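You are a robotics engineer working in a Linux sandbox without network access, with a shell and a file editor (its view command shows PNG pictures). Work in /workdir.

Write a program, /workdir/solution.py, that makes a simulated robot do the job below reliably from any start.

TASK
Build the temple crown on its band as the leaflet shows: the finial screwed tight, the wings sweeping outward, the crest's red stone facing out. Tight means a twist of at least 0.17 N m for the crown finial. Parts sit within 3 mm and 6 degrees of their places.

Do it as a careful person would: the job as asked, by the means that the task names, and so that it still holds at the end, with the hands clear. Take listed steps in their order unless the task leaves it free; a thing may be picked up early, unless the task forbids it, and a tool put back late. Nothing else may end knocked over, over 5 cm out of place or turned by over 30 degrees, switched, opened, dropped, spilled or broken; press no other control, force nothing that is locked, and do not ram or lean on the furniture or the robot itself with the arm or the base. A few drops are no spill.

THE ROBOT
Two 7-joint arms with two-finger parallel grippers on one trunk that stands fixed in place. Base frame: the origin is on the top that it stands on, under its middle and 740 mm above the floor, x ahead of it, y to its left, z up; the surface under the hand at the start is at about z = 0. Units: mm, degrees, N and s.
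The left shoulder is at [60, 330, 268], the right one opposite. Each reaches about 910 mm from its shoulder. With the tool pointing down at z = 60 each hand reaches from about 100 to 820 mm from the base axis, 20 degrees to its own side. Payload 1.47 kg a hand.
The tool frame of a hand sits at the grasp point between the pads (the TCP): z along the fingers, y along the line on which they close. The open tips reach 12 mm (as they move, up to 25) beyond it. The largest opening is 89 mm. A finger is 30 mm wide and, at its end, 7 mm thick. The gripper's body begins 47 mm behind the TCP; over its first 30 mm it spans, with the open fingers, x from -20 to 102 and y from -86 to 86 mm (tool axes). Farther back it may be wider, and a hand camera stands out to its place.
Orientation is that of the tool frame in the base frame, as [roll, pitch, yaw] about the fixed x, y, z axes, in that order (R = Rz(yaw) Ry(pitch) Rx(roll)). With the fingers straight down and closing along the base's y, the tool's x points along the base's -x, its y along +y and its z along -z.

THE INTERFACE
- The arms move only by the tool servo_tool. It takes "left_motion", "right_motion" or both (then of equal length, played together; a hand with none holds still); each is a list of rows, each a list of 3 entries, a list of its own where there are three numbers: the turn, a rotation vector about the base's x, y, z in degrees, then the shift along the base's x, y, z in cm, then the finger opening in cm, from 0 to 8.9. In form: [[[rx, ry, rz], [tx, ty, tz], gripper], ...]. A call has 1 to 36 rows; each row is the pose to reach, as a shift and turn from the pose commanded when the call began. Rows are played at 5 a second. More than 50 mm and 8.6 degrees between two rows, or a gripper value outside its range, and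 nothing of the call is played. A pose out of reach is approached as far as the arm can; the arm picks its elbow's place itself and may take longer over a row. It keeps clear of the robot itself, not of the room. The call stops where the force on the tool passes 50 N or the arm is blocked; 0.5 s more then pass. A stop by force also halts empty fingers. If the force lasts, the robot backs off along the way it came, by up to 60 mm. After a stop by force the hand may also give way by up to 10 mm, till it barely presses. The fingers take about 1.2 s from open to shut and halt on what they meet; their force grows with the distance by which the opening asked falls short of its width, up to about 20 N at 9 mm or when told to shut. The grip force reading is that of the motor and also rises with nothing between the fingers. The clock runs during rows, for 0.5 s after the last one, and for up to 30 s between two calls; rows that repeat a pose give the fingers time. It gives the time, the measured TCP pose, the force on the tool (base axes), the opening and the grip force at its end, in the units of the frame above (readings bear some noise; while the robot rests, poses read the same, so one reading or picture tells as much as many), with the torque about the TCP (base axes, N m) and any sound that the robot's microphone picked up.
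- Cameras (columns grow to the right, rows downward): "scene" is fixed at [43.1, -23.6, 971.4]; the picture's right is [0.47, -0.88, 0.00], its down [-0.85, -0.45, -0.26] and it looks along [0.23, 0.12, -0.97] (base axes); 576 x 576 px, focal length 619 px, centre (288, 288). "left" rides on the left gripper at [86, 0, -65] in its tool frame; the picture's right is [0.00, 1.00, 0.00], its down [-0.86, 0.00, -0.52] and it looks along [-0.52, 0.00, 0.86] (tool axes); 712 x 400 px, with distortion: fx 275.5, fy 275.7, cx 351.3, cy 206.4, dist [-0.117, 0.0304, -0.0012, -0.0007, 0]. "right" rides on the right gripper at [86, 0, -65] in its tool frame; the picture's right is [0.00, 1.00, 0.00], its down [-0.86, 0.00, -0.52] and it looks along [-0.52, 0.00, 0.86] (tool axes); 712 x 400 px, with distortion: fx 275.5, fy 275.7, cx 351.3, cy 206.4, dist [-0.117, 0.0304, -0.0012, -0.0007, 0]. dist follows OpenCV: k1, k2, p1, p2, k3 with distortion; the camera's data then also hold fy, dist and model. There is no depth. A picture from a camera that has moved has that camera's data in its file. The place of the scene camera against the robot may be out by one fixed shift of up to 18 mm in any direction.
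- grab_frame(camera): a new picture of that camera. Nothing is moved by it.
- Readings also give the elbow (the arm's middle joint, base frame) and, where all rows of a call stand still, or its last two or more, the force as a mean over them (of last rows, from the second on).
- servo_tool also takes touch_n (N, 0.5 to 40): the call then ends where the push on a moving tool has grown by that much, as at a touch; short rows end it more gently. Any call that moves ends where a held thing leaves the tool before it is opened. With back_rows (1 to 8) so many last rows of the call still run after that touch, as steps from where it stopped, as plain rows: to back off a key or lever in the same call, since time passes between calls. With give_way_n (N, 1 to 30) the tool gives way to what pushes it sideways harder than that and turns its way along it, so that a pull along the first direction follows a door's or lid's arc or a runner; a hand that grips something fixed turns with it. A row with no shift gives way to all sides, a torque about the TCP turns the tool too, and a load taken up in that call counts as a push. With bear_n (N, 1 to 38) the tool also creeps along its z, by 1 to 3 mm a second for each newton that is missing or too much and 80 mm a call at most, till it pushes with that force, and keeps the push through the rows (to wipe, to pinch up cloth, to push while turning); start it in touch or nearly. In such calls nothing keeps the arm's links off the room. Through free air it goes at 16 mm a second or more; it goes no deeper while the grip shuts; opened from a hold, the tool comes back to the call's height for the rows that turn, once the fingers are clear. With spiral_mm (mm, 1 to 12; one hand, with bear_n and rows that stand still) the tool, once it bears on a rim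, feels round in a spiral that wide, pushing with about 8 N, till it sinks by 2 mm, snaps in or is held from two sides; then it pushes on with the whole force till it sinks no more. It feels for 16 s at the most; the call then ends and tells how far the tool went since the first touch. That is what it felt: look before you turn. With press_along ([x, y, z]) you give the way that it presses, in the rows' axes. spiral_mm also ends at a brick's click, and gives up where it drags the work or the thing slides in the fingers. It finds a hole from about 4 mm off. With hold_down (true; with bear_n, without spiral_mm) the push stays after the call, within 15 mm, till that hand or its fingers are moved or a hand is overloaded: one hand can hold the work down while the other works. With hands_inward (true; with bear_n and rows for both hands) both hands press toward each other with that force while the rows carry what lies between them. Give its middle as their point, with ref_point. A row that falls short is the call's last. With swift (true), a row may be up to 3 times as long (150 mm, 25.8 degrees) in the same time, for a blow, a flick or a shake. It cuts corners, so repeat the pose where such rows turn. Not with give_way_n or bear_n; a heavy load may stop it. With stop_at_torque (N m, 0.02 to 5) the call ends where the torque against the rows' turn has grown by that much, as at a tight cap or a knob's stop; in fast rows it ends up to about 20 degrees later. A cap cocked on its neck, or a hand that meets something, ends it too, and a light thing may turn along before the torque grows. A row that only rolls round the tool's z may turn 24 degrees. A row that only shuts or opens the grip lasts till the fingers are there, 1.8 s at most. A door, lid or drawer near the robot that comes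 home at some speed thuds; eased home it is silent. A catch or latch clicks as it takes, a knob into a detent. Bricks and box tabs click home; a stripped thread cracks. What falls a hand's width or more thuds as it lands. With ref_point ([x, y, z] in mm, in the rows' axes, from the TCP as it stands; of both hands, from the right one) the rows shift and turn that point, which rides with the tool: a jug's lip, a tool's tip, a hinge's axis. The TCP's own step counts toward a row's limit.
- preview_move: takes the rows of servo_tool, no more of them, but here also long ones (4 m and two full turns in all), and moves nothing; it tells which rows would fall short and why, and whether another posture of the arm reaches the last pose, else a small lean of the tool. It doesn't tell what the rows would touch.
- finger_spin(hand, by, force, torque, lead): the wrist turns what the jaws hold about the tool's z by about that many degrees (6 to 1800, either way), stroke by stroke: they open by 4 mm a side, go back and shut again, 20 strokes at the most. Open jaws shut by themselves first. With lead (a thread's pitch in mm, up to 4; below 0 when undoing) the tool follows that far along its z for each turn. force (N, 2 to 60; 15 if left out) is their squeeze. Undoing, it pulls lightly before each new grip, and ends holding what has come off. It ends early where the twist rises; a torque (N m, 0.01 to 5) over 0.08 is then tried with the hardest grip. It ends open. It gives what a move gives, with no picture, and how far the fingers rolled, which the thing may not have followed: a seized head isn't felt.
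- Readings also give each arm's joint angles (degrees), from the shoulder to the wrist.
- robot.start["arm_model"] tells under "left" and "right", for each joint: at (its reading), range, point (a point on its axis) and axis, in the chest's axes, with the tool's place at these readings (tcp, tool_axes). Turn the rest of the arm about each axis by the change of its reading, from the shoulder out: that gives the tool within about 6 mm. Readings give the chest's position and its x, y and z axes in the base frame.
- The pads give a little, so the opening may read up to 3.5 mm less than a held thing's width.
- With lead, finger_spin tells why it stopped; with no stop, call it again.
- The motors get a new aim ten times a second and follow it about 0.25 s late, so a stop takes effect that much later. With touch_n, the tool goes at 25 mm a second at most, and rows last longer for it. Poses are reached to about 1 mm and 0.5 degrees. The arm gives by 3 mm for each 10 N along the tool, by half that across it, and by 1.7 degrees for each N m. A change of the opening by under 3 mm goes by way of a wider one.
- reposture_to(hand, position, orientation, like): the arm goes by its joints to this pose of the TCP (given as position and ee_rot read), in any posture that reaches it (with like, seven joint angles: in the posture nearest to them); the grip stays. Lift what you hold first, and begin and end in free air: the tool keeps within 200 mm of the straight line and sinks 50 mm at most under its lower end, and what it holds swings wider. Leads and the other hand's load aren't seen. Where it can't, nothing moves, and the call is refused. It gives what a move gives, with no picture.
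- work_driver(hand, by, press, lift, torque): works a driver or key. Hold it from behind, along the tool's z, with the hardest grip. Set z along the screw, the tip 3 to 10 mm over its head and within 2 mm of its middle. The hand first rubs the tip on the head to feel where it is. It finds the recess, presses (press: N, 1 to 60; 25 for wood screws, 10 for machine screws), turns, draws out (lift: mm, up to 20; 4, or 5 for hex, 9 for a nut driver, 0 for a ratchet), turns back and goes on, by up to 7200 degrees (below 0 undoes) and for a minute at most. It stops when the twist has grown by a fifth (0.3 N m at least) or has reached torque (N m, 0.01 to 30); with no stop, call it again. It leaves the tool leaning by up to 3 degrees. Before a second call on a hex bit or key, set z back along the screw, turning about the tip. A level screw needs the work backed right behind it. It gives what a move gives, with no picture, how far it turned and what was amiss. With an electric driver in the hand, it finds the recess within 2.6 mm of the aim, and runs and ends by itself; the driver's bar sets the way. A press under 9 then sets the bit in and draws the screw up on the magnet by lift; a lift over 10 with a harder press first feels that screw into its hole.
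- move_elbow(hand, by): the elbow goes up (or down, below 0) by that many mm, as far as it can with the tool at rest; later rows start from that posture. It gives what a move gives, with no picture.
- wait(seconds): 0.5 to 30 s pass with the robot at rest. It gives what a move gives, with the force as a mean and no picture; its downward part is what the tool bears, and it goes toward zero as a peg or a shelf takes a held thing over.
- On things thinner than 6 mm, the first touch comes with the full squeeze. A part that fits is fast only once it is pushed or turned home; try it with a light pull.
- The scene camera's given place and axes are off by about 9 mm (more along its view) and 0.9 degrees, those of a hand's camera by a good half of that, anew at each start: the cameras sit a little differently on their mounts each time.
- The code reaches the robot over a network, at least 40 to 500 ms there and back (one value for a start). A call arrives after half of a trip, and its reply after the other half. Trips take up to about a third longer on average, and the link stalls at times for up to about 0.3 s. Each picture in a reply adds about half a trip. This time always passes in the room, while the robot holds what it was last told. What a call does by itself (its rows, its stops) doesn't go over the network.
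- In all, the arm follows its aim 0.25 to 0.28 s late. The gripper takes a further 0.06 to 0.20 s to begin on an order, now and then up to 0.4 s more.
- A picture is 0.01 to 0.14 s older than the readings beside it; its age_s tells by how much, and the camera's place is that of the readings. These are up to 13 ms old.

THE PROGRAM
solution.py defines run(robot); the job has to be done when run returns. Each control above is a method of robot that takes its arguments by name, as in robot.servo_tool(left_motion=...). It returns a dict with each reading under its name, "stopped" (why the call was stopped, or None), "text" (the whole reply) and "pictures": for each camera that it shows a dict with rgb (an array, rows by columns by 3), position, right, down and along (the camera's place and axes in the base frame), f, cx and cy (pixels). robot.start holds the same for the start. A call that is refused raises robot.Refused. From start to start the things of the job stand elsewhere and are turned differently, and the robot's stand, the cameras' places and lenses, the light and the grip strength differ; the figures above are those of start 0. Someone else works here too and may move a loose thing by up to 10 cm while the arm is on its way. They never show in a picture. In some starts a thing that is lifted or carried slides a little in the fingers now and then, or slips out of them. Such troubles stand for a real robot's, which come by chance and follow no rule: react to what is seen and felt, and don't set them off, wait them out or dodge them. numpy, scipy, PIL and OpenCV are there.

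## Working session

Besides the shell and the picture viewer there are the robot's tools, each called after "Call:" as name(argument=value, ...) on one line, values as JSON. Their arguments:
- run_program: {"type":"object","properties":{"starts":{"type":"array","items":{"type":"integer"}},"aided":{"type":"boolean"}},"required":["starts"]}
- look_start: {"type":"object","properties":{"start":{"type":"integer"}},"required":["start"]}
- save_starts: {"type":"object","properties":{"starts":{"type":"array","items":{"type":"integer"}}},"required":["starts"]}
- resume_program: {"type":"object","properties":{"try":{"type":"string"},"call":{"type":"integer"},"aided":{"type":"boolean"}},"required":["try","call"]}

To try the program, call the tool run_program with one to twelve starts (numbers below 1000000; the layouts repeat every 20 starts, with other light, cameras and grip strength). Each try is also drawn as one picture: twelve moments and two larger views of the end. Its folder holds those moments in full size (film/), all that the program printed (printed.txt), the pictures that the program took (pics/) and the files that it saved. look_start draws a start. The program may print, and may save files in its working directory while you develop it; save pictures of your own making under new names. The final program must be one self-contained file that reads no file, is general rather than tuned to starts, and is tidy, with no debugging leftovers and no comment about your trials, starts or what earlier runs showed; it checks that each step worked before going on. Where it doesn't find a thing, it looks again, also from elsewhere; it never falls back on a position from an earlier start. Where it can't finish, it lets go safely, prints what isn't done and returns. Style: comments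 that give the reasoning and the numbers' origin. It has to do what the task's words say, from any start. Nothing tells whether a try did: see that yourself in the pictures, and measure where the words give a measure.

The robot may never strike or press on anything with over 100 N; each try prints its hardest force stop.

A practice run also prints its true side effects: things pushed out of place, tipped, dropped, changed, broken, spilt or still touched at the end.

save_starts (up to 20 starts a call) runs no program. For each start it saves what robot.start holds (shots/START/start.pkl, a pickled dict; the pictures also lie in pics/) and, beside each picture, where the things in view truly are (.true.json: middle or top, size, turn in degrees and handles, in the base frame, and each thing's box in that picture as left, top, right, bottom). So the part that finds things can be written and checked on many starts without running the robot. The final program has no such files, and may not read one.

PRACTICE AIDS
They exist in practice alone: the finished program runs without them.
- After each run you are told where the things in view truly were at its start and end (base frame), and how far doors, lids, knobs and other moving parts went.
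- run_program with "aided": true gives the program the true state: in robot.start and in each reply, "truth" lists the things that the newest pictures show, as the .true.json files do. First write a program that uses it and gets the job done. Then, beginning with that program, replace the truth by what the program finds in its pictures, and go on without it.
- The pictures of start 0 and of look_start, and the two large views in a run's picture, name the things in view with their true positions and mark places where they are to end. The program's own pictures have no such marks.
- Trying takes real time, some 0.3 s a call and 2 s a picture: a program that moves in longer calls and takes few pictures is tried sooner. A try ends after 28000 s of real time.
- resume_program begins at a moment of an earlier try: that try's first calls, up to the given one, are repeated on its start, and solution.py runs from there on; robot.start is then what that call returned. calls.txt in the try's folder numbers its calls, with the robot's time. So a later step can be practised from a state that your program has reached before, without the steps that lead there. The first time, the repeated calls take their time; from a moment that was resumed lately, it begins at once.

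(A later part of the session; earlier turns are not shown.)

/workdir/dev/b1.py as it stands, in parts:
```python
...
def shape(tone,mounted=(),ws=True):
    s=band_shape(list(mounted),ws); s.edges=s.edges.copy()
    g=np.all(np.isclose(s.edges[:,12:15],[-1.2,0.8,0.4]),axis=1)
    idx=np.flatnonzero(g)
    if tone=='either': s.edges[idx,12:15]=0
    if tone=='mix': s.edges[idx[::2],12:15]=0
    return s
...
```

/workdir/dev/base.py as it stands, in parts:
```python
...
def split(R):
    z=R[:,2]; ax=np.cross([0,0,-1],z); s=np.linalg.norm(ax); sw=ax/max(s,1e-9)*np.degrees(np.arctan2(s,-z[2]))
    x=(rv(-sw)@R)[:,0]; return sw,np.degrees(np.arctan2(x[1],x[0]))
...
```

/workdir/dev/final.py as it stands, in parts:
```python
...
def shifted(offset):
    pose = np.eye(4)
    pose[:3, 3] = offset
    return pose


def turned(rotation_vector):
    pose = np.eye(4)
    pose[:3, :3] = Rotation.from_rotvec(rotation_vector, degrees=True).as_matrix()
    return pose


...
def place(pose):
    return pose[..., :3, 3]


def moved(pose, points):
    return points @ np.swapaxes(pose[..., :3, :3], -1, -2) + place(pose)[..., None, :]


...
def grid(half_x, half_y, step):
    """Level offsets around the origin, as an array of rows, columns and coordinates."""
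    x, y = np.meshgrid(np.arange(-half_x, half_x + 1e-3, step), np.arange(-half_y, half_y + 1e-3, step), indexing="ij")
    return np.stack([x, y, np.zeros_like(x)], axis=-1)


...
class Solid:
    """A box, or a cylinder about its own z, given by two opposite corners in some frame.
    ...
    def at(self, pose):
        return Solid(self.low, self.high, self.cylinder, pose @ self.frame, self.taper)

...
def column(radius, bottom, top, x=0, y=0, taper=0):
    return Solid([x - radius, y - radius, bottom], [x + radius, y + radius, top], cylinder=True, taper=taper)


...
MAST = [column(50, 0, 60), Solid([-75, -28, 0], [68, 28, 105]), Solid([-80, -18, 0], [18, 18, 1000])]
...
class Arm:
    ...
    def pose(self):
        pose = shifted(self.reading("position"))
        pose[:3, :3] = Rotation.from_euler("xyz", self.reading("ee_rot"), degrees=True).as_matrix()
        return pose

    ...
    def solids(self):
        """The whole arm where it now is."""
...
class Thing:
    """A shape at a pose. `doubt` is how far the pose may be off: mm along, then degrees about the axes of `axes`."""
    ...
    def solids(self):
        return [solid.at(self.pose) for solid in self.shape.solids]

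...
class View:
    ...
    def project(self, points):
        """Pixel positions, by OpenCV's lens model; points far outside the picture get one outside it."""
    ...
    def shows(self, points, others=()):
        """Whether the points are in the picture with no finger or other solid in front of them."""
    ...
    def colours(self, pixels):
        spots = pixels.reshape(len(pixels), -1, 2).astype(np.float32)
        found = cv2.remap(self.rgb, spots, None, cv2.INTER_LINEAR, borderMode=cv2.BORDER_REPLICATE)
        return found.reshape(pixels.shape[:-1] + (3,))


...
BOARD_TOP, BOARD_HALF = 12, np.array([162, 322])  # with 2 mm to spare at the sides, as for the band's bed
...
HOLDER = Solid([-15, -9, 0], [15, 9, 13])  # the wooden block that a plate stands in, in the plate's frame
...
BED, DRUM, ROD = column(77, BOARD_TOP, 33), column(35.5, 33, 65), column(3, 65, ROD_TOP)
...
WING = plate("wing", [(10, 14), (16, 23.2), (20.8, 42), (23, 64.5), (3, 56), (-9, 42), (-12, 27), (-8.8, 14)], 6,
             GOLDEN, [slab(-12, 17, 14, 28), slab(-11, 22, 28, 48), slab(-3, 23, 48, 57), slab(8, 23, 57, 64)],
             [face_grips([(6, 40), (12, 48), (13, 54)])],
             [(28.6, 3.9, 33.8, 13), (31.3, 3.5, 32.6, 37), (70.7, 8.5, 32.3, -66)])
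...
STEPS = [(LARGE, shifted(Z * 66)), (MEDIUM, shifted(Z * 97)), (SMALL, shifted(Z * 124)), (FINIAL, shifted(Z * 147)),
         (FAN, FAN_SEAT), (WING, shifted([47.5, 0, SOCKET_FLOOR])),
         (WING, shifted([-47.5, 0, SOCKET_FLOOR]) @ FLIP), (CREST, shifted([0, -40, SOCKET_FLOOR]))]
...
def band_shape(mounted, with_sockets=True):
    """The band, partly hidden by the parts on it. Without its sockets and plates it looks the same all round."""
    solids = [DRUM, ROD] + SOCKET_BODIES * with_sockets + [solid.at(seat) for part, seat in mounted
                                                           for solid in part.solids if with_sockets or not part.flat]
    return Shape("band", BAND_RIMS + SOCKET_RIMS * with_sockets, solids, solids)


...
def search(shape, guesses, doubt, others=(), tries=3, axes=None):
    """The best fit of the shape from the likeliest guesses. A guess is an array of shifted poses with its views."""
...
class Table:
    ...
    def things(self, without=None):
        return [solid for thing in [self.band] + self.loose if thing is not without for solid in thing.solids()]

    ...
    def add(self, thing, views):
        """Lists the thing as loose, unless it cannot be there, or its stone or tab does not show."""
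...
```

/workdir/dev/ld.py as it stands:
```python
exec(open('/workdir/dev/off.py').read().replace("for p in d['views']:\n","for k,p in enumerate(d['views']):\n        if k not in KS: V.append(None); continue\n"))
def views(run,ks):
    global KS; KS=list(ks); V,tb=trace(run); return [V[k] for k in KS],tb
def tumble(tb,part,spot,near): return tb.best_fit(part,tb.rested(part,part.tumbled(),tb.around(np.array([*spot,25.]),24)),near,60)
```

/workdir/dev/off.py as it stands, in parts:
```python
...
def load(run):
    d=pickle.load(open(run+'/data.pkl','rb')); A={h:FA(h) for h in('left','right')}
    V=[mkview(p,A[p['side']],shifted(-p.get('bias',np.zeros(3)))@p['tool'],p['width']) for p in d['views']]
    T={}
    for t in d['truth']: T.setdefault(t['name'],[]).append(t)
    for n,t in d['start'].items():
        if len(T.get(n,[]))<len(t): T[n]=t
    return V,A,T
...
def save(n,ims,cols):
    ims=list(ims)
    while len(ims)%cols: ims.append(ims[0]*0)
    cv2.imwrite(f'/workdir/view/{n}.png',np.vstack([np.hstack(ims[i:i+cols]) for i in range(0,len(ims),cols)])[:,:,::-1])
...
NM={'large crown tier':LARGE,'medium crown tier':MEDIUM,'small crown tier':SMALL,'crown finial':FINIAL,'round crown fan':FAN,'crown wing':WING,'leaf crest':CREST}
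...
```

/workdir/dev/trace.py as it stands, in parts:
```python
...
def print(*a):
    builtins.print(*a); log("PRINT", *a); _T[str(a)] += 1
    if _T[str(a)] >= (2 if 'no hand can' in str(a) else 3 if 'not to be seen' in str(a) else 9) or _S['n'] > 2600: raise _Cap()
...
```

```bash
cd /workdir; cat dev/p1.py | head -30; cat dev/mc.py | head -30; cat dev/src/20*; python3 - <<'E'
import pickle,glob,numpy as np
for k in range(20):
    s=pickle.load(open(f'/workdir/shots/{k}/start.pkl','rb')); p=s['pictures']['scene']; print(k,np.round(p['position']),np.round(p['along'],2),round(p['f']),p['rgb'].shape, np.round(s['chest position']))
E
```

```text
exec(open('/workdir/dev/off.py').read())
import json
class R: pass
def truth(k):
    T={}
    for f in glob.glob(f'/workdir/shots/{k}/**/*scene*.true.json',recursive=True):
        j=json.load(open(f)); j=j if isinstance(j,list) else j.get('things') or j.get('truth')
        for t in j: T.setdefault(t['name'],[]).append(t)
    return T
def setup(k,bandpose=None):
    r=R(); r.start=pickle.load(open(f'/workdir/shots/{k}/start.pkl','rb')); b=Builder(r); T=truth(k); tb=b.table
    for a in b.arms:
        g=shifted(a.shoulder*[1,1,0]+[170,440*a.outward,290])@pointing(30*a.outward,0)
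        a.reply=dict(a.reply); a.reply[a.side+'_position']=place(g); a.reply[a.side+'_ee_rot']=Rotation.from_matrix(g[:3,:3]).as_euler('xyz',degrees=True); a.reply[a.side+'_joint angles']=a.chain.solve(g[None])[0][0]
    t=T['bedded crown band'][0]; tb.band=Thing(BAND,shifted([*t['centre'][:2],0])@turned(Z*t['yaw']) if bandpose is None else bandpose); tb.board=Thing(BOARD,shifted([*T['red work board'][0]['centre'][:2],0]))
    for n,p in NM.items():
        for t in T[n]:
            P=shifted(t['centre'])@turned(-Y*t.get('tilt',0))@turned(Z*t['yaw']*p.flat)@shifted(-p.middle)
            tb.loose.append(Thing(p,P))
            if p.flat: tb.holders.append((p,P))
    return b
def goals(tb,part,seat): return tb.band.pose@raised(seat,THREAD_LENGTH*(part is FINIAL))@(all_round(2) if part is FAN else part.spins)
def simulate(b,steps=range(8)):
    tb=b.table; out=''
    for i,(part,seat) in enumerate(STEPS):
        t0=time.time(); p=None
        if i in steps:
          p=b.plan([t for t in tb.loose if t.shape is part],goals(tb,part,seat))
          if p is None: out+=' | NONE '+part.name
          else:
exec(open('/workdir/dev/p1.py').read().split("if __name__")[0])
rng=np.random.default_rng(int(sys.argv[1]))
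def can_pick(b,thing):
    part=thing.shape; best=-np.inf
    for G in part.grips+part.pinches:
        picks=(thing.pose@part.spins[None]@G.poses[:,None]).reshape(-1,4,4); picks=picks[(picks[:,2,2]<-.4)&(np.abs(picks[:,2,1])<.5)]
        for arm in b.arms:
            if len(picks) and np.isfinite(arm.merit(picks,hand_points(G.approach,G.width),b.table.solids(without=thing),b.table.floors()).max()): return True
    return False
res=collections.defaultdict(list)
t0=time.time()
while time.time()-t0<150:
    k=rng.integers(20); b=setup(k); tb=b.table; i=rng.choice([0,2,3,4,5,6,7]); part,seat=STEPS[i]
    for p,s in STEPS[:i+1]: th=[t for t in tb.loose if t.shape is p][0]; tb.loose.remove(th)
    tb.mounted=STEPS[:i]; tb.band.shape=band_shape(tb.mounted)
    way=[th.middle,np.array([330,rng.choice([-60,60]),0]),place(tb.band.pose)]; u=rng.integers(2); spot=way[u]+(way[u+1]-way[u])*rng.uniform()+rng.normal(size=3)*30
    posture=turned(Z*rng.uniform(0,360))@(turned(X*90*rng.choice([-1,1])) if part.flat else turned(Y*rng.choice([0,112 if part is not FINIAL else 100,112 if part is not FINIAL else 100])))
    pose=posture@shifted(-part.middle); pose[:2,3]+=spot[:2]; P=moved(pose,part.edges[::3,:3])
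    onb=(np.abs((P-place(tb.board.pose))[:,:2])<[160,320]).all(axis=1)
    if onb.any()!=onb.all(): continue
    pose[2,3]+=12*onb.all()-P[:,2].min(); P=moved(pose,part.edges[::3,:3])
    if clearance(P[None],tb.solids())[0]<0: continue
    d=P[:,:2]-place(tb.band.pose)[:2]; r=np.linalg.norm(d,axis=1).min()
    if r<75:
        if r<45: continue
        pose[:2,3]+=unit(d.mean(axis=0))*(75-r+rng.uniform(0,15)); P=moved(pose,part.edges[::3,:3])
        if clearance(P[None],tb.solids())[0]<0 or (np.abs((P-place(tb.board.pose))[:,:2])<[160,320]).all()!=onb.all(): continue
    t=Thing(part,pose); tb.loose.append(t); ok=can_pick(b,t); res[part.name].append(ok)
    if not ok:
        try:

# --------------------------------------------------------------------------- the robot's shape

FULL_OPENING, PAD = 89, 15  # the pads reach this far to either side of the TCP
# The hand camera in the tool frame, as specified; columns: right, down, along, place.
CAMERA_MOUNT = shifted([86, 0, -65]) @ turned(-Y * 31.07) @ turned(Z * 90)


def fingertip(opening):
    """How far the tips reach past the TCP: they swing on 55 mm links, from 12 mm open to 25 mm shut."""
    return np.sqrt(55 ** 2 - (opening / 2 - 9) ** 2) - 30


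def finger_solids(opening):
    """Pad, back, knuckle and links of both fingers in the tool frame, measured from pictures."""
    gap, tip, linkage = opening / 2, fingertip(opening), 54 + 0.4 * opening
    return [Solid([-width, side * gap, tip - back], [width, side * outer, tip - front])
            for side in (1, -1)
            for width, outer, back, front in ((PAD, gap + 7, 41, 0), (9, gap + 14, 45, 8), (15, gap + 20, 60, 41),
                                              (8, gap + 30, 70, 48), (15, linkage, 100, 60))]


# The gripper's body in three steps and its plug; the camera and its stalk.
PALM = [Solid([-23, -54, -60], [23, 54, -45]), Solid([-33, -54, -100], [33, 54, -60]), column(42, -170, -100),
        Solid([-58, -20, -125], [-30, 20, -75])]
CAMERA_BODY = [Solid([70, -22, -92], [106, 22, -50]), Solid([33, -10, -125], [80, 10, -80])]
PALM_POINTS = np.vstack([solid.surface(18) for solid in PALM + CAMERA_BODY])


def hand_points(*openings):
    """Points on the hand's surface, with the fingers at each of the openings."""
    return np.vstack([PALM_POINTS] + [solid.surface(8 if solid.high[2] > -20 else 15)
                                      for opening in openings for solid in finger_solids(opening)])


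LINK_RADIUS = 52  # of the arm's thickest links
# The scene camera's mast stands between the arms: foot, clamp and pole.
MAST = [column(50, 0, 60), Solid([-75, -28, 0], [68, 28, 105]), Solid([-80, -18, 0], [18, 18, 1000])]


class Chain:
    """The kinematics of one arm, from robot.start["arm_model"], for many postures at once."""

    def __init__(self, model, chest):
        self.zero, self.limits = np.array(model["at"]), np.array(model["range"])
        self.limits[3, 0] = 42  # with less bend at the elbow, the robot counts the arm as stretched
        self.points = moved(chest, np.array(model["point"]))
        self.axes = unit(np.array(model["axis"])) @ chest[:3, :3].T
        tool = shifted(model["tcp"])
        tool[:3, :3] = Rotation.from_matrix(np.array(model["tool_axes"]).T).as_matrix()
        self.tool = chest @ tool

    def forward(self, joints):
        """The tool's poses, and a point on each joint's axis with that axis."""
        pose, points, axes = np.tile(np.eye(4), (len(joints), 1, 1)), [], []
        for point, axis, angle in zip(self.points, self.axes, (joints - self.zero).T):
            points.append(pose[:, :3, :3] @ point + place(pose))
            axes.append(pose[:, :3, :3] @ axis)
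            step = np.tile(np.eye(4), (len(joints), 1, 1))
            step[:, :3, :3] = Rotation.from_rotvec(np.outer(angle, axis), degrees=True).as_matrix()
            step[:, :3, 3] = point - step[:, :3, :3] @ point
            pose = pose @ step
        return pose @ self.tool, np.stack(points, axis=1), np.stack(axes, axis=1)

    def solve(self, goals):
        """Elbow-up postures for the goals, and the degrees that each has to spare at its joints' ends."""
        joints = np.tile([0.0, -10, 0, 120, 0, 70, 0], (len(goals), 1))  # elbow up, fingers down
        wrists = place(goals) - 200 * goals[:, :3, 2]
        joints[:, 0] = heading_of(wrists - self.points[0]) * np.sign(self.axes[0, 2])
        # Damped least squares for the place and the direction of the tool; 150 mm weigh as much as a radian.
        # The freedom that is left goes into keeping the upper arm (joint 3) and the forearm (joint 5) unrolled.
        unroll = np.diag([0, 0, 1, 0, 0.25, 0]) * 1e-3
        for _ in range(30):
            tool, points, axes = self.forward(joints)
            along = tool[:, None, :3, 2]
            jacobian = np.concatenate([np.cross(axes, place(tool)[:, None] - points) / 150,
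                                       np.cross(axes, along)], axis=2)[:, :6]
            error = np.concatenate([(place(goals) - place(tool)) / 150, goals[:, :3, 2] - along[:, 0]], axis=1)
            normal = jacobian @ np.swapaxes(jacobian, 1, 2) + unroll + 2e-3 * np.eye(6)
            pull = jacobian @ error[..., None] - (np.radians(joints[:, :6]) @ unroll)[..., None]
            step = np.degrees(np.linalg.solve(normal, pull)[..., 0])
            joints[:, :6] += step / np.maximum(1, np.abs(step).max(axis=1, keepdims=True) / 15)
        tool, _, axes = self.forward(joints)
        joints[:, 6] = np.sum(turn_of(goals @ inverse(tool)) * axes[:, 6], axis=1)
        spare = np.minimum(joints - self.limits[:, 0], self.limits[:, 1] - joints).min(axis=1)
        missed = np.linalg.norm(place(goals) - place(tool), axis=1) + angle_between(goals[:, :3, 2], tool[:, :3, 2])
        return joints, np.where(missed < 3, spare, -missed)

    def stages(self, start, end):
        """Postures from start to end, so close that the tool keeps well within reposture_to's bounds between them.

        It refuses a move on which the tool would stray 200 mm from the straight line or sink 50 mm.
        """
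        path = place(self.forward(np.linspace(start, end, 9))[0])
        stray = np.linalg.norm(path - np.linspace(path[0], path[-1], 9), axis=1).max()
        if stray < 140 and path[:, 2].min() > path[[0, -1], 2].min() - 25:
            return [end]
        return self.stages(start, (start + end) / 2) + self.stages((start + end) / 2, end)

    def link_points(self, joints):
        """Points along the middle of the arm, from the elbow to the flange."""
        tool, points, _ = self.forward(joints)
        flange = place(tool) - 190 * tool[:, :3, 2]
        forearm = [points[:, 3] + (points[:, 5] - points[:, 3]) * share for share in np.linspace(0, 1, 6)]
        return np.stack(forearm + [points[:, 6], flange], axis=1)

0 [ 43. -24. 971.] [ 0.23  0.12 -0.97] 619 (576, 576, 3) [ -0.   0. 268.]
1 [  41. -168.  966.] [ 0.23  0.12 -0.96] 725 (576, 576, 3) [ -0.   0. 268.]
2 [-161.  370.  802.] [ 0.44 -0.47 -0.76] 646 (576, 576, 3) [ -0.   0. 268.]
3 [  65. -213.  983.] [ 0.13  0.29 -0.95] 588 (576, 576, 3) [  0.  -0. 268.]
4 [-100. -438.  790.] [ 0.42  0.5  -0.76] 636 (576, 576, 3) [  0.  -0. 268.]
5 [-137.  338.  838.] [ 0.43 -0.46 -0.78] 682 (576, 576, 3) [  0.  -0. 268.]
6 [  39.   -2. 1046.] [ 0.17 -0.05 -0.98] 591 (576, 576, 3) [  0.   0. 268.]
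7 [ 101.  -10. 1000.] [ 0.09 -0.05 -0.99] 550 (576, 576, 3) [ -0.   0. 268.]
8 [-101.  314.  844.] [ 0.42 -0.37 -0.83] 621 (576, 576, 3) [ -0.  -0. 268.]
9 [-46. 200. 957.] [ 0.3  -0.23 -0.93] 675 (576, 576, 3) [ -0.  -0. 268.]
10 [119. 662. 586.] [ 0.21 -0.8  -0.56] 634 (576, 576, 3) [ -0.   0. 268.]
11 [  55. -152.  985.] [ 0.2   0.07 -0.98] 576 (576, 576, 3) [ -0.   0. 268.]
12 [ 31. 596. 646.] [ 0.37 -0.65 -0.66] 791 (576, 576, 3) [  0.   0. 268.]
13 [-141. -302.  848.] [ 0.47  0.37 -0.8 ] 726 (576, 576, 3) [  0.  -0. 268.]
14 [-82.  -1. 761.] [ 0.46 -0.01 -0.89] 266 (576, 576, 3) [ -0.   0. 268.]
15 [ 122. -788.  416.] [ 0.24  0.91 -0.33] 758 (576, 576, 3) [ -0.   0. 268.]
16 [ -33.   90. 1280.] [ 0.26 -0.13 -0.96] 791 (576, 576, 3) [ -0.   0. 268.]
17 [ 69.  67. 965.] [ 0.19 -0.2  -0.96] 543 (576, 576, 3) [  0.  -0. 268.]
18 [-83.   8. 761.] [ 0.46  0.05 -0.89] 281 (576, 576, 3) [ -0.   0. 268.]
19 [  76.   66. 1029.] [ 0.15 -0.17 -0.97] 565 (576, 576, 3) [  0.  -0. 268.]
```

```bash
cd /workdir; cat dev/c5.py; sed -n '/^def trace/,$p' dev/off.py; sed -n 1,140p dev/src/40*
```

```text
exec(open('/workdir/dev/ld.py').read())
import re
PN={p.name:(n,p) for n,p in NM.items()}; cases=[]; seen=set()
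for f in sorted(glob.glob('/workdir/runs/02[89]_*/log.txt')+glob.glob('/workdir/runs/03*/log.txt')):
    ks=None
    for l in open(f):
        m=re.search(r'find_parts views (\[[\d, ]*\])',l)
        if m: ks=eval(m[1])
        m=re.search(r'tumbled (\[[\d, ]*\]) ([a-z ]+) \[([^\]]*)\].*sup ([\d.]+) \| err \[([^\]]*)\] true tilt (\d+)',l)
        if m and ks:
            true=np.array(m[3].split(),float)-np.array(m[5].split(),float); key=(f,m[2],tuple((true/10).round()))
            if key not in seen and int(m[6])>30: seen.add(key); cases.append((f.split('/')[-2],ks,m[2],true,m[6]))
print(len(cases))
for run,ks,name,true,tilt in cases[int(sys.argv[1])::2]:
    V,tb=views(run,ks); n,part=PN[name]; T=V[-1].truth; k=0
    for p,seat in STEPS:
        if any(np.linalg.norm(np.array(q['centre'])-moved(tb.band.pose@seat,p.middle)[0])<6 for q in T[PN[p.name][0]]): k+=1
        else: break
    tb.mounted=STEPS[:k]; tb.band.shape=band_shape(tb.mounted)
    tb.holders=[(WING,shifted(place(tb.board.pose)+[x,y,14])@turned(Z*-90)) for x,y in ((35,-200),(-125,-200),(-45,-155),(-45,-255))]
    tb.loose=[Thing(p,shifted(q['centre'])@turned(Z*q['yaw'])@shifted(-p.middle)) for nn,p in NM.items() for q in T[nn] if q.get('tilt',0)<15 and q['centre'][2]<70]
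    tiles = moved(tb.board.pose, grid(199.5, 285, 57).reshape(-1, 3) - 55 * X)
    t0=time.time(); t=tb.best_fit(part,[poses for tile in tiles for poses in tb.rested(part, part.lying(), tb.around(tile, 27))],V)
    print(run,len(ks),name,true.round(),tilt,'sup %.2f err %.0f'%(t.support,np.linalg.norm(true-t.middle)),t.middle.round(),'%.0fs'%(time.time()-t0),flush=True)
def trace(run):
    d=pickle.load(open(f'/workdir/runs/{run}/trace.pkl','rb')); A={h:FA(h) for h in('left','right')}
    for h in A: A[h].mount_error=d['mounts'][h]; A[h].shoulder=np.array([60,330 if h=='left' else -330,268.]); A[h].column=column(52,0,330,*A[h].shoulder[:2])
    V=[]
    for p in d['views']:
        p['rgb']=cv2.imdecode(p['jpg'],1); v=View(p,A[p['side']],p['tool'],[Solid(*h) for k,h in enumerate(p['hiders']) if not (run<'016' and k in (4,5))]); v.truth=p['truth']; V.append(v)
    tb=Table(None,list(A.values())); tb.board=Thing(BOARD,d['board']); tb.band=Thing(BAND,d['band']) if d['band'] is not None else None
    return V,tb
def tpose(t):
    p=NM[t['name']]; return shifted(t['centre'])@turned(Z*t['yaw'])@shifted(-p.middle)

# --------------------------------------------------------------------------- shapes as a camera sees them

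# A tone is a mix of red, green and blue that is higher inside an edge than outside it.
BRIGHT = np.array([0.1, 0.7, 0.2])  # little red, so that the red felt counts as dark
GOLDEN = np.array([0.3, 0.8, -1.1])
GREY = np.array([-1.2, 0.8, 0.4])  # grey against the red felt
EITHER = np.zeros(3)  # any change of colour will do
PLATE = 4  # the thickness of fan, wings and crest


def edge_samples(points, tangents, first, second, tone, sharp):
    """Rows of: point, tangent, normals of the two faces that meet there, tone, and whether it is a crease.

    A smooth edge shows only where it is the silhouette; a crease shows whenever its first face does.
    """
    columns = np.broadcast_arrays(points, unit(tangents), unit(first), unit(second), tone, np.full(3, float(sharp)))
    return np.concatenate(columns, axis=-1).reshape(-1, 18)[:, :16]


def line(a, b, first, second, tone, spacing=2.0):
    a, b = np.array(a, float), np.array(b, float)
    count = max(1, int(np.linalg.norm(b - a) / spacing))
    return edge_samples(a + np.outer((np.arange(count) + 0.5) / count, b - a), b - a, first, second, tone, True)


def rectangle(centre, half_x, half_y, tone, spacing=2.0):
    """The rim of a level face."""
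    return np.vstack([line(centre + out * depth - along * (length - 1), centre + out * depth + along * (length - 1),
                           Z, out, tone, spacing)
                      for out, depth, along, length in ((X, half_x, Y, half_y), (-X, half_x, Y, half_y),
                                                        (Y, half_y, X, half_x), (-Y, half_y, X, half_x))])


def spokes(count):
    """Level directions all round, in equal steps."""
    angles = np.arange(count) * 2 * np.pi / count
    return np.stack([np.cos(angles), np.sin(angles), np.zeros(count)], axis=1)


def rim(radius, height, tone, up=1, side=(1, 0)):
    """The round edge of a level face that looks up (or down); side is the normal of the wall, (out, up)."""
    out = spokes(int(np.clip(radius * 3, 16, 100)))
    return edge_samples(out * radius + Z * height, np.cross(Z, out), Z * up, out * side[0] + Z * side[1], tone, True)


def wall(profile, tone):
    """The silhouette of a turned surface; the profile lists (radius, height) from the bottom upward."""
    profile, out, half_step = np.array(profile, float), spokes(60), np.tan(np.pi / 60)
    around, slopes = np.cross(Z, out), unit(np.diff(profile, axis=0))
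    normals = [out * rise - Z * flare for flare, rise in slopes]
    samples = [edge_samples(out * radius + Z * height, around, below, above, tone, False)
               for (radius, height), below, above in zip(profile[1:], normals, normals[1:])
               if np.cross(below[0], above[0])[1] < 0]  # a hollow is never a silhouette
    for low, high, (flare, rise), normal in zip(profile, profile[1:], slopes, normals):
        count = max(1, round(np.linalg.norm(high - low) / 2))
        skew = around * half_step * rise
        samples += [edge_samples(out * radius + Z * height, out * flare + Z * rise, normal + skew, normal - skew,
                                 tone, False)
                    for radius, height in low + np.outer((np.arange(count) + 0.5) / count, high - low)]
    return np.vstack(samples)


def cutout(corners, tone):
    """The silhouette of a plate in the x-z plane; its corners (x, z) run anticlockwise from the tab."""
    corners = np.array([[x, 0, z] for x, z in corners], float)
    edges = np.vstack([line(a + face * PLATE / 2, b + face * PLATE / 2, face, np.cross(Y, b - a), tone)
                       for a, b in zip(corners, corners[1:]) for face in (Y, -Y)])
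    edges[:, 15] = 0
    return edges


def lenient(edges):
    """A hue fails in glare and off the felt, so every second point of these edges takes any change of colour."""
    edges[1::2, 12:15] = EITHER
    return edges


class Shape:
    """Edges for finding a thing in pictures, solids that enclose it, and cores that can hide its own edges."""

    def __init__(self, name, edges, solids, cores=()):
        self.name, self.edges, self.solids, self.cores = name, np.vstack(edges), solids, cores
        self.points = np.vstack([solid.surface(7) for solid in solids] or [np.zeros(3)])
        self.middle = (self.points.min(axis=0) + self.points.max(axis=0)) / 2

    def covers(self, pose):
        """Solids that are sure to be there when the shape is at this pose."""
        return []

    def outline(self, eye):
        """The edges that show from the eye (in the shape's frame): points, tangents, outward directions, tones."""
        points, tangents, first, second, tones = (self.edges[:, k:k + 3] for k in range(0, 15, 3))
        sight = unit(eye - points)
        sees_first, sees_second = np.sum(first * sight, axis=1) > 0, np.sum(second * sight, axis=1) > 0
        crease = sees_first & sees_second & (self.edges[:, 15] > 0)
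        shown = np.flatnonzero((crease | (sees_first != sees_second))
                               & (np.abs(np.sum(tangents * sight, axis=1)) < 0.95))
        for core in self.cores:
            shown = shown[~core.hides(points[shown], eye, -0.6)]
        off_first = second - first * np.sum(first * second, axis=1, keepdims=True)
        outward = np.where(crease[:, None], off_first, first + second)[shown]
        across = unit(np.cross(tangents[shown], sight[shown]))
        return points[shown], tangents[shown], across * np.sign(np.sum(across * outward, axis=1))[:, None], tones[shown]


class Thing:
    """A shape at a pose. `doubt` is how far the pose may be off: mm along, then degrees about the axes of `axes`."""

    def __init__(self, shape, pose, doubt=(0,) * 6, axes=None):
        self.shape, self.pose, self.doubt = shape, pose, np.array(doubt, float)
        self.axes = shifted(self.middle) if axes is None else axes
        self.support = 0.0  # the share of its edges that the last fit found in the pictures
        self.exposed = 0  # the number of edge points that had a chance to show

    @property
    def middle(self):
        return moved(self.pose, self.shape.middle)[0]

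    def solids(self):
        return [solid.at(self.pose) for solid in self.shape.solids]

    def edge_points(self):
        return moved(self.pose, self.shape.edges[:, :3])


class View:
    """A picture from the camera of an arm, with the tool's pose at the time, or else from the scene camera."""

    def __init__(self, picture, arm=None, tool=None, hiders=()):
        self.picture, self.arm, self.tool, self.hiders = picture, arm, tool, hiders
        self.rgb = cv2.GaussianBlur(picture["rgb"].astype(np.float32), (0, 0), 0.6)  # against the sensor's noise

    @property
    def camera(self):
        if self.arm is None:
            return np.vstack([np.array([self.picture[key] for key in ("right", "down", "along", "position")]).T,
                              [0, 0, 0, 1]])
        # The tool's reading is good to 0.2 mm; the place that comes with a picture only to 1 mm.
        return self.tool @ CAMERA_MOUNT @ self.arm.mount_error
```

```bash
cd /workdir; cat dev/src/10*; du -sh runs; df -h /workdir | tail -1; ls -d runs/*/trace.pkl | wc -l
```

```text
"""Builds the temple crown on its band, in the leaflet's order.

Things are found by fitting their known outlines to pictures from the hand cameras, which are first calibrated on
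the board and the band. Each part is picked up with a grip that also suits its seat, measured in the hand by the
other hand's camera, lowered by touch, and checked on the band. After any trouble (a part that was moved, has slid
or has fallen) the table is surveyed again, and the step goes on from what the new pictures show.
"""
import collections
import functools
import itertools

import cv2
import numpy as np
from scipy.spatial.transform import Rotation

# --------------------------------------------------------------------------- geometry
# Lengths are in mm and angles in degrees. A pose is a 4 x 4 matrix.

X, Y, Z = np.eye(3)
inverse = np.linalg.inv


def unit(vectors):
    return vectors / np.maximum(np.linalg.norm(vectors, axis=-1, keepdims=True), 1e-9)


def angle_between(a, b):
    return np.degrees(np.arctan2(np.linalg.norm(np.cross(a, b), axis=-1), np.sum(a * b, axis=-1)))


def heading_of(vector):
    return np.degrees(np.arctan2(vector[..., 1], vector[..., 0]))


def shifted(offset):
    pose = np.eye(4)
    pose[:3, 3] = offset
    return pose


def turned(rotation_vector):
    pose = np.eye(4)
    pose[:3, :3] = Rotation.from_rotvec(rotation_vector, degrees=True).as_matrix()
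    return pose


def turn_of(pose):
    return Rotation.from_matrix(pose[..., :3, :3]).as_rotvec(degrees=True)


def swing(a, b):
    """The shortest turn that takes direction a to direction b."""
    return turned(unit(np.cross(a, b) + 1e-8 * X) * angle_between(a, b))


def place(pose):
    return pose[..., :3, 3]


def moved(pose, points):
    return points @ np.swapaxes(pose[..., :3, :3], -1, -2) + place(pose)[..., None, :]


def raised(pose, height):
    return shifted(Z * height) @ pose


def apart(pose, other):
    """The mm and the degrees between two poses."""
    return np.linalg.norm(place(pose) - place(other)), np.linalg.norm(turn_of(pose @ inverse(other)))


def between(start, goal, share):
    pose = turned(turn_of(goal @ inverse(start)) * share) @ start
    pose[:3, 3] = place(start) + (place(goal) - place(start)) * share
    return pose


def pointing(heading, tilt):
    """Fingers down and camera side toward the heading; a tilt above 0 lifts the camera side."""
    return turned(Z * heading) @ turned(-Y * tilt) @ turned(X * 180)


def all_round(count, pose=np.eye(4)):
    """The pose turned about the vertical in equal steps."""
    return np.array([turned(Z * heading) @ pose for heading in np.arange(count) * 360 / count])


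def grid(half_x, half_y, step):
    """Level offsets around the origin, as an array of rows, columns and coordinates."""
    x, y = np.meshgrid(np.arange(-half_x, half_x + 1e-3, step), np.arange(-half_y, half_y + 1e-3, step), indexing="ij")
    return np.stack([x, y, np.zeros_like(x)], axis=-1)


def spread(pose, offsets):
    """The pose shifted by each of the offsets."""
    poses = np.tile(pose, (offsets.size // 3, 1, 1))
    poses[:, :3, 3] += offsets.reshape(-1, 3)
    return poses


class Solid:
    """A box, or a cylinder about its own z, given by two opposite corners in some frame.

    A cylinder's radius may shrink by `taper` toward its top, which counts for distances only.
    """

    def __init__(self, low, high, cylinder=False, frame=np.eye(4), taper=0):
        self.low, self.high, self.cylinder = np.minimum(low, high), np.maximum(low, high), cylinder
        self.frame, self.taper, self.half = frame, taper, (self.high - self.low) / 2
        self.middle, self.size = moved(frame, (self.high + self.low) / 2)[0], np.linalg.norm(self.half)

    def at(self, pose):
        return Solid(self.low, self.high, self.cylinder, pose @ self.frame, self.taper)

    def distance(self, points):
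        """How far each point is from the surface; below 0 inside."""
        x, y, z = np.moveaxis((points - self.middle) @ self.frame[:3, :3], -1, 0)
        if self.cylinder:
            x = np.hypot(x, y) - self.half[0] + self.taper * np.clip(0.5 + z / self.half[2] / 2, 0, 1)
            y = np.minimum(x, 0)
        else:
            x, y = np.abs(x) - self.half[0], np.abs(y) - self.half[1]
        z = np.abs(z) - self.half[2]
        outside = np.sqrt(np.maximum(x, 0) ** 2 + np.maximum(y, 0) ** 2 + np.maximum(z, 0) ** 2)
        return outside + np.minimum(np.maximum(np.maximum(x, y), z), 0)

    def hides(self, points, eye, margin):
        """Whether the solid, grown by the margin, lies between the eye and each point."""
        half = np.maximum(self.half + margin, 0.1)
        origin, ray = (points - self.middle) @ self.frame[:3, :3], (eye - points) @ self.frame[:3, :3] + 1e-9
        middle, reach = -origin / ray, half / np.abs(ray)
        if self.cylinder:
            length = np.sum(ray[:, :2] ** 2, axis=1, keepdims=True)
            middle[:, :2] = -np.sum((origin * ray)[:, :2], axis=1, keepdims=True) / length
            room = half[0] ** 2 - np.sum((origin + middle * ray)[:, :2] ** 2, axis=1, keepdims=True)
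            reach[:, :2] = np.sign(room) * np.sqrt(np.abs(room) / length)
        return np.maximum((middle - reach).max(axis=1), 0) < np.minimum((middle + reach).min(axis=1), 1)

    def surface(self, spacing):
        """Points all over the surface."""
        counts = np.ceil(2 * self.half / spacing).astype(int) + 1
        points = np.array(list(itertools.product(*[np.linspace(-1, 1, n) for n in counts])))
        points = points[np.abs(points).max(axis=1) == 1]
        if self.cylinder:
            points[:, :2] = unit(points[:, :2]) * np.abs(points[:, :2]).max(axis=1, keepdims=True)
        return (points * self.half) @ self.frame[:3, :3].T + self.middle


def column(radius, bottom, top, x=0, y=0, taper=0):
    return Solid([x - radius, y - radius, bottom], [x + radius, y + radius, top], cylinder=True, taper=taper)


def clearance(points, solids, margins=0, far=60.0):
    """The least distance, up to `far`, from each set of points (last but one axis) to any of the solids."""
    least = np.full(points.shape[:-2], far)
    low, high = points.min(axis=-2), points.max(axis=-2)
    for solid in solids:
        near = solid.distance((low + high) / 2) - np.linalg.norm(high - low, axis=-1) / 2 < least + np.max(margins)
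        if near.any():
            least[near] = np.minimum(least[near], (solid.distance(points[near]) - margins).min(axis=-1))
    return least

6.0G	runs
/dev/vda        252G  7.6G   74G  10% /
53
```

```bash
cd /workdir; sed -n 140,185p dev/src/40*
cat > dev/g1.py <<'E'
exec(open('/workdir/dev/ld.py').read())
import re
PN={p.name:(n,p) for n,p in NM.items()}
def all_cases():
    cases=[]; seen=set()
    for f in sorted(glob.glob('/workdir/runs/02[89]_*/log.txt')+glob.glob('/workdir/runs/0[3-9]*/log.txt')):
        ks=None
        for l in open(f):
            m=re.search(r'find_parts views (\[[\d, ]*\])',l)
            if m: ks=eval(m[1])
            m=re.search(r'tumbled (\[[\d, ]*\]) ([a-z ]+) \[([^\]]*)\].*sup ([\d.]+) \| err \[([^\]]*)\] true tilt (\d+)',l)
            if m and ks:
                true=np.array(m[3].split(),float)-np.array(m[5].split(),float); key=(f,m[2],tuple((true/10).round()))
                if key not in seen and int(m[6])>30: seen.add(key); cases.append((f.split('/')[-2],ks,m[2],true,m[6]))
    return cases
def prep(run,ks):
    V,tb=views(run,ks); T=V[-1].truth; k=0
    for p,seat in STEPS:
        if any(np.linalg.norm(np.array(q['centre'])-moved(tb.band.pose@seat,p.middle)[0])<6 for q in T[PN[p.name][0]]): k+=1
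        else: break
    tb.mounted=STEPS[:k]; tb.band.shape=band_shape(tb.mounted)
    tb.holders=[(WING,shifted(place(tb.board.pose)+[x,y,14])@turned(Z*-90)) for x,y in ((35,-200),(-125,-200),(-45,-155),(-45,-255))]
    tb.loose=[Thing(p,shifted(q['centre'])@turned(Z*q['yaw'])@shifted(-p.middle)) for nn,p in NM.items() for q in T[nn] if q.get('tilt',0)<15 and q['centre'][2]<70]
    return V,tb
if __name__=='__main__' and sys.argv[1]=='ortho':
    cases=all_cases(); print(len(cases)); ims=[]
    for run,ks,name,true,tilt in cases:
        print(run,len(ks),name,true.round(),tilt)
    for run,ks,name,true,tilt in [cases[i] for i in map(int,sys.argv[2:])]:
        V,tb=prep(run,ks); cells=moved(tb.board.pose,grid(260,400,3)+[-50,0,BOARD_TOP+3]); S=[]
        known=[HOLDER.at(p) for _,p in tb.holders]+tb.things()+MAST+[a.column for a in tb.arms]+[BED.at(tb.band.pose)]
        for v in V:
            ok=v.shows(cells.reshape(-1,3),known).reshape(cells.shape[:2]); c=v.colours(v.project(cells)); c[~ok]=np.nan; S.append(c)
        im=np.nan_to_num(np.nanmedian(S,axis=0)).astype('u1'); u=((true-cells[0,0])/3).round().astype(int); im=cv2.resize(im,None,fx=2,fy=2); cv2.circle(im,(int(u[1]*2),int(u[0]*2)),36,(0,255,255),1); ims.append(im[::-1,::-1])
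    save('a',ims,3)
E
python3 dev/g1.py ortho 0 3 6 9 12 15 18 21 24 2>&1 | grep -v Warn
```

```text
        return self.tool @ CAMERA_MOUNT @ self.arm.mount_error

    def project(self, points):
        """Pixel positions, by OpenCV's lens model; points far outside the picture get one outside it."""
        camera, lens = self.camera, self.picture
        local = (points - place(camera)) @ camera[:3, :3]
        depth = np.maximum(local[..., 2], 1e-3)
        x, y = np.clip(local[..., 0] / depth, -2.5, 2.5), np.clip(local[..., 1] / depth, -2.5, 2.5)
        k1, k2, p1, p2, k3 = lens.get("dist", np.zeros(5))
        r2 = x * x + y * y
        gain = 1 + r2 * (k1 + r2 * (k2 + r2 * k3))
        return np.stack([lens["f"] * (x * gain + 2 * p1 * x * y + p2 * (r2 + 2 * x * x)) + lens["cx"],
                         lens.get("fy", lens["f"]) * (y * gain + p1 * (r2 + 2 * y * y) + 2 * p2 * x * y) + lens["cy"]],
                        axis=-1)

    def grain(self, point):
        """The pixels that count as one at that point: from nearer than 200 mm, a shape's own errors outweigh them."""
        return max(1.0, 200 / np.linalg.norm(place(self.camera) - point))

    def frames(self, points):
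        pixels = self.project(points)
        return np.all((pixels > 6) & (pixels < np.array(self.rgb.shape[1::-1]) - 7), axis=-1)

    def shows(self, points, others=()):
        """Whether the points are in the picture with no finger or other solid in front of them."""
        shown, eye, solids = self.frames(points), place(self.camera), [*self.hiders, *others]
        if shown.any() and solids:
            # Only a solid whose bounding ball reaches into the cone of sight needs the exact test.
            sight = points[shown].mean(axis=0) - eye
            balls = np.array([solid.middle for solid in solids]) - eye
            spans = np.array([solid.size + 1 for solid in solids]) / np.linalg.norm(balls, axis=1)
            gaps = angle_between(balls, sight) - np.degrees(np.arcsin(np.minimum(spans, 1)))
            for k in np.flatnonzero(gaps < angle_between(points[shown] - eye, sight).max()):
                shown[shown] = ~solids[k].hides(points[shown], eye, 1.0)
        return shown

    def expects(self, shape, pose, others):
        """The shape's edges that should show: points, their pixels per mm outward, normals in the picture, tones."""
        points, tangents, outward, tones = shape.outline(moved(inverse(pose), place(self.camera))[0])
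        shown = self.shows(moved(pose, points), [*others, *shape.covers(pose)])
        points, tangents, outward = moved(pose, points[shown]), tangents[shown], outward[shown] @ pose[:3, :3].T
        pixels = self.project(points)
        normals = unit(self.project(points + tangents @ pose[:3, :3].T * 0.1) - pixels)[:, ::-1] * [1, -1]
        rates = np.sum((self.project(points + outward * 0.1) - pixels) * normals, axis=1, keepdims=True) / 0.1
        return points, outward * np.abs(rates), normals * np.sign(rates), tones[shown]

  im=np.nan_to_num(np.nanmedian(S,axis=0)).astype('u1'); u=((true-cells[0,0])/3).round().astype(int); im=cv2.resize(im,None,fx=2,fy=2); cv2.circle(im,(int(u[1]*2),int(u[0]*2)),36,(0,255,255),1); ims.append(im[::-1,::-1])
32
028_start0 11 small tier [402. -52.  27.] 114
028_start11 11 wing [ 296. -129.   14.] 90
028_start11 11 wing [318. 149.  14.] 90
028_start15 11 wing [332.  45.  29.] 101
029_start5 11 crest [ 425. -184.   14.] 90
029_start5 11 crest [239. 132.  14.] 90
029_start5 11 crest [343. -99.  14.] 90
030_start16 11 wing [375.  65.  14.] 90
030_start16 11 crest [320.  -1.  14.] 90
030_start16 11 small tier [354.  25.  27.] 114
030_start16 11 small tier [369.  35.  28.] 92
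030_start16 11 finial [320.  -4.  26.] 101
031_start16 18 wing [360.  41.  14.] 90
031_start16 18 wing [392. 133.  14.] 90
031_start16 18 crest [258. -92.  14.] 90
031_start16 18 crest [271. -43.  14.] 90
032_start33 11 fan [ 257. -145.   46.] 127
032_start33 11 fan [ 257. -145.   46.] 127
036_start59 11 fan [ 467. -299.   14.] 90
037_start59 11 fan [  -9. -631.    2.] 90
038_start47 11 fan [ 354. -293.   53.] 89
038_start47 11 fan [140. -85.  10.] 82
038_start47 11 fan [58. 80.  2.] 90
038_start47 11 fan [ 0. 60.  2.] 90
038_start53 11 fan [ 249. -191.   22.] 95
038_start53 11 fan [ 207. -204.   52.] 108
038_start53 11 fan [ 224. -149.   20.] 83
038_start53 11 fan [340. 119.  14.] 90
038_start53 11 crest [ 185. -214.   52.] 33
038_start53 11 crest [ 149. -213.   10.] 103
038_start79 11 fan [ 327. -410.   48.] 34
038_start79 11 fan [ 334. -194.   52.] 79
```

View /workdir/view/a.png

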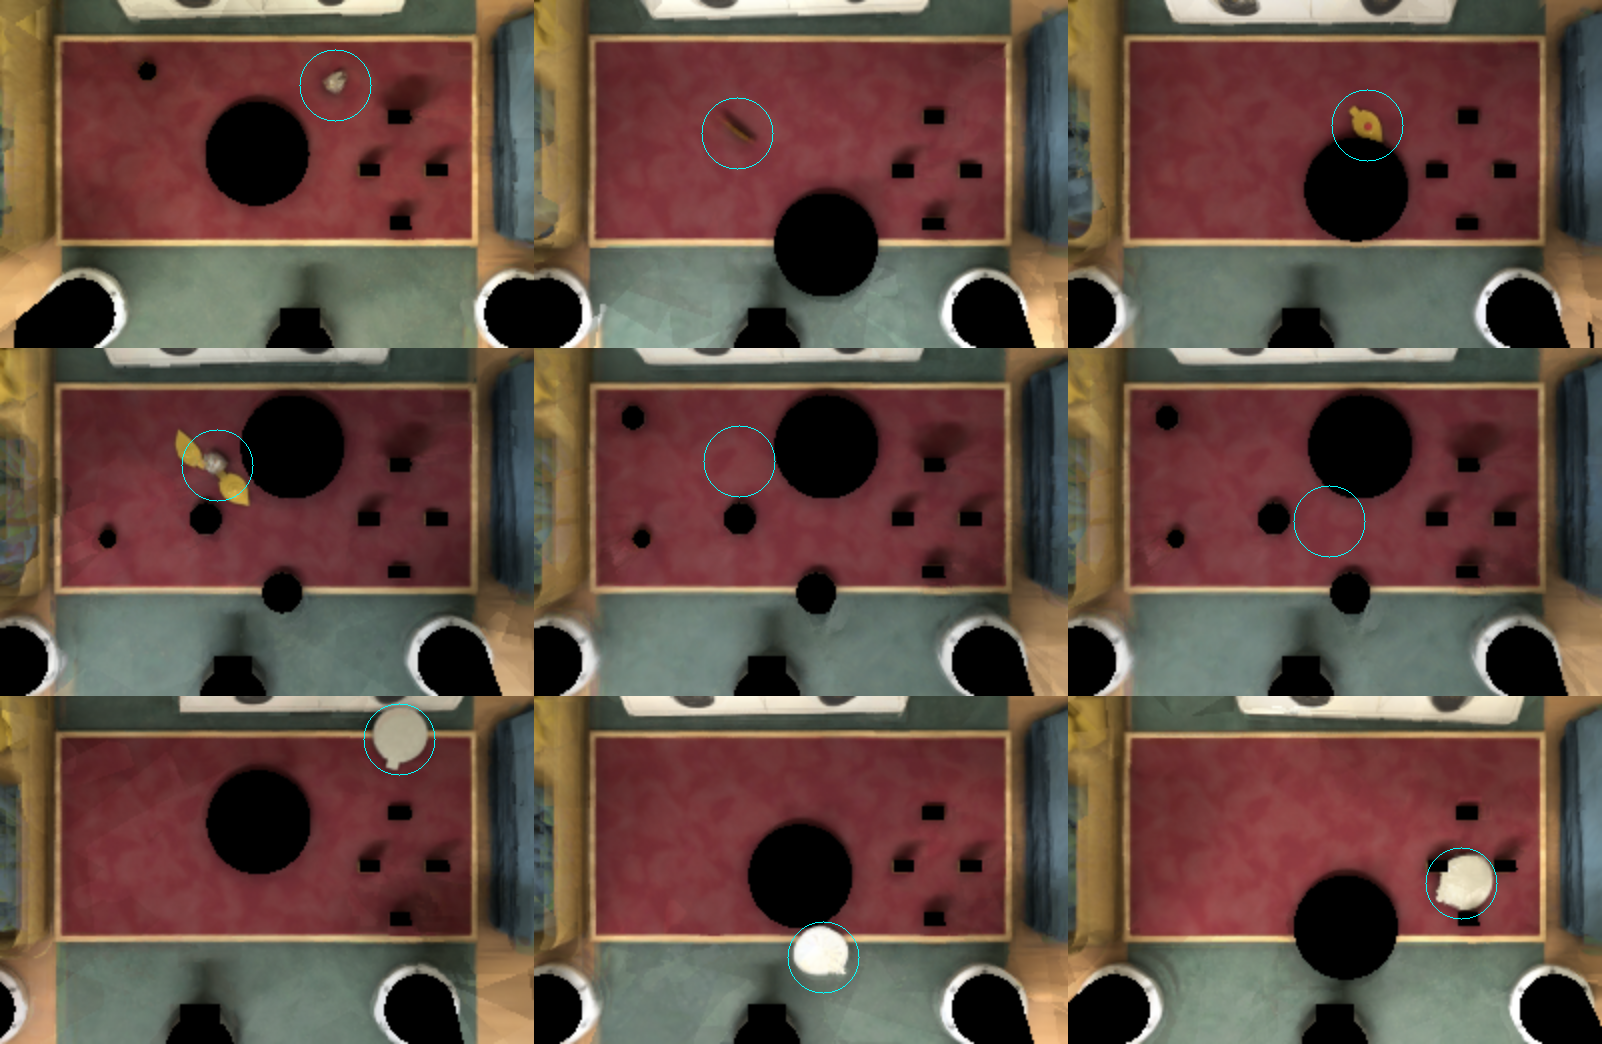

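```bash
cd /workdir; cat > dev/g2.py <<'E'
exec(open('/workdir/dev/g1.py').read().split("if __name__")[0])
import warnings
def stray_map(self, views):
    cells = moved(self.board.pose, grid(240, 303, 3) + [-60, 0, BOARD_TOP + 3])
    known = self.solids() + MAST + [BED.at(self.band.pose)] + [column(90, 0, 330, *arm.shoulder[:2]) for arm in self.arms]
    known = [Solid(s.low - 3, s.high + 3, s.cylinder, s.frame) for s in known]
    odd, looks = np.zeros((2, *cells.shape[:2]))
    for view in views:
        shown = view.shows(cells.reshape(-1, 3), known).reshape(odd.shape)
        colours = view.colours(view.project(cells))
        for row in np.flatnonzero(shown.sum(axis=1) > 50):
            seen = colours[row, shown[row]]
            ground = np.median(seen, axis=0)
            shade = np.minimum(seen @ ground / (ground @ ground), 1.25)
            odd[row, shown[row]] += np.linalg.norm(seen - np.outer(shade, ground), axis=1) > TH
            looks[row] += shown[row]
    return cells, cv2.GaussianBlur(odd / (looks + 1), (0, 0), 3)
def peaks(cells, share):
    share=share.copy(); spots=[]
    while share.max()>0.04 and len(spots)<5:
        k=np.unravel_index(np.argmax(share),share.shape); spots.append((cells[k],share[k])); share[np.linalg.norm(cells-cells[k],axis=2)<50]=0
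    return spots
TH=float(sys.argv[1]); ims=[]
for run,ks,name,true,tilt in all_cases():
    if run.startswith('031'): continue
    V,tb=prep(run,ks); t0=time.time(); cells,share=stray_map(tb,V); sp=peaks(cells,share)
    print(run,name,true.round(),tilt,' '.join('%.2f(%.0f)'%(s,np.linalg.norm((c-true)[:2])) for c,s in sp),'%.1fs'%(time.time()-t0),flush=True)
    im=cv2.applyColorMap((np.clip(share*2,0,1)*255).astype('u1'),cv2.COLORMAP_INFERNO)[:,:,::-1].copy(); u=((true-cells[0,0])/3).round().astype(int); cv2.circle(im,(int(u[1]),int(u[0])),18,(0,255,255),1); ims.append(np.pad(im[::-1,::-1],((1,1),(1,1),(0,0)),constant_values=255))
save('a',ims,6)
E
python3 dev/g2.py 35
```

```text
028_start0 small tier [402. -52.  27.] 114 0.58(6) 0.08(178) 0.07(471) 0.04(345) 3.2s
028_start11 wing [ 296. -129.   14.] 90 0.80(2) 0.12(412) 0.11(339) 0.09(300) 0.07(261) 4.0s
028_start11 wing [318. 149.  14.] 90 0.79(1) 0.14(182) 0.11(191) 0.10(206) 0.08(212) 3.2s
028_start15 wing [332.  45.  29.] 101 0.19(7) 0.13(285) 0.07(168) 0.06(194) 0.05(172) 3.1s
029_start5 crest [ 425. -184.   14.] 90 0.85(1) 0.12(520) 3.4s
029_start5 crest [239. 132.  14.] 90 0.85(1) 0.11(155) 3.0s
029_start5 crest [343. -99.  14.] 90 0.72(10) 0.12(405) 3.2s
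030_start16 wing [375.  65.  14.] 90 0.79(2) 0.16(299) 0.05(103) 2.8s
030_start16 crest [320.  -1.  14.] 90 0.85(2) 0.79(87) 0.19(310) 3.1s
030_start16 small tier [354.  25.  27.] 114 0.85(43) 0.80(48) 0.22(17) 0.20(309) 0.05(400) 2.6s
030_start16 small tier [369.  35.  28.] 92 0.79(30) 0.77(66) 0.18(22) 0.16(314) 2.3s
030_start16 finial [320.  -4.  26.] 101 0.79(87) 0.77(6) 0.18(57) 0.16(312) 2.3s
032_start33 fan [ 257. -145.   46.] 127 0.87(16) 0.45(53) 0.30(253) 0.25(37) 0.21(246) 3.3s
032_start33 fan [ 257. -145.   46.] 127 0.87(15) 0.43(50) 0.25(37) 0.23(265) 0.18(243) 3.5s
036_start59 fan [ 467. -299.   14.] 90 0.86(15) 0.54(36) 0.34(42) 0.17(639) 0.16(672) 2.8s
037_start59 fan [  -9. -631.    2.] 90 0.14(835) 0.11(906) 0.11(838) 0.05(860) 3.2s
038_start47 fan [ 354. -293.   53.] 89 0.24(37) 0.17(16) 0.15(584) 0.12(110) 0.09(69) 3.2s
038_start47 fan [140. -85.  10.] 82 0.88(13) 0.40(44) 0.18(43) 0.15(338) 0.08(449) 3.6s
038_start47 fan [58. 80.  2.] 90 0.86(23) 0.35(31) 0.31(38) 0.15(62) 0.11(192) 3.1s
038_start47 fan [ 0. 60.  2.] 90 0.76(22) 0.14(242) 0.07(516) 0.04(66) 3.2s
038_start53 fan [ 249. -191.   22.] 95 0.89(8) 0.40(49) 0.29(250) 0.28(45) 0.21(251) 3.2s
038_start53 fan [ 207. -204.   52.] 108 0.34(30) 0.25(287) 0.22(284) 0.17(295) 0.15(21) 3.1s
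038_start53 fan [ 224. -149.   20.] 83 0.89(20) 0.74(32) 0.58(40) 0.24(291) 0.20(274) 3.4s
038_start53 fan [340. 119.  14.] 90 0.91(16) 0.68(35) 0.36(43) 0.26(393) 0.20(348) 3.2s
038_start53 crest [ 185. -214.   52.] 33 0.24(309) 0.22(31) 0.18(312) 0.15(94) 0.12(63) 3.4s
038_start53 crest [ 149. -213.   10.] 103 0.74(4) 0.27(346) 0.18(349) 0.15(359) 0.08(374) 3.2s
038_start79 fan [ 327. -410.   48.] 34 0.16(683) 0.15(662) 0.14(557) 0.11(8) 0.10(501) 2.8s
038_start79 fan [ 334. -194.   52.] 79 0.30(49) 0.29(506) 0.19(471) 0.17(95) 0.16(14) 2.9s
```

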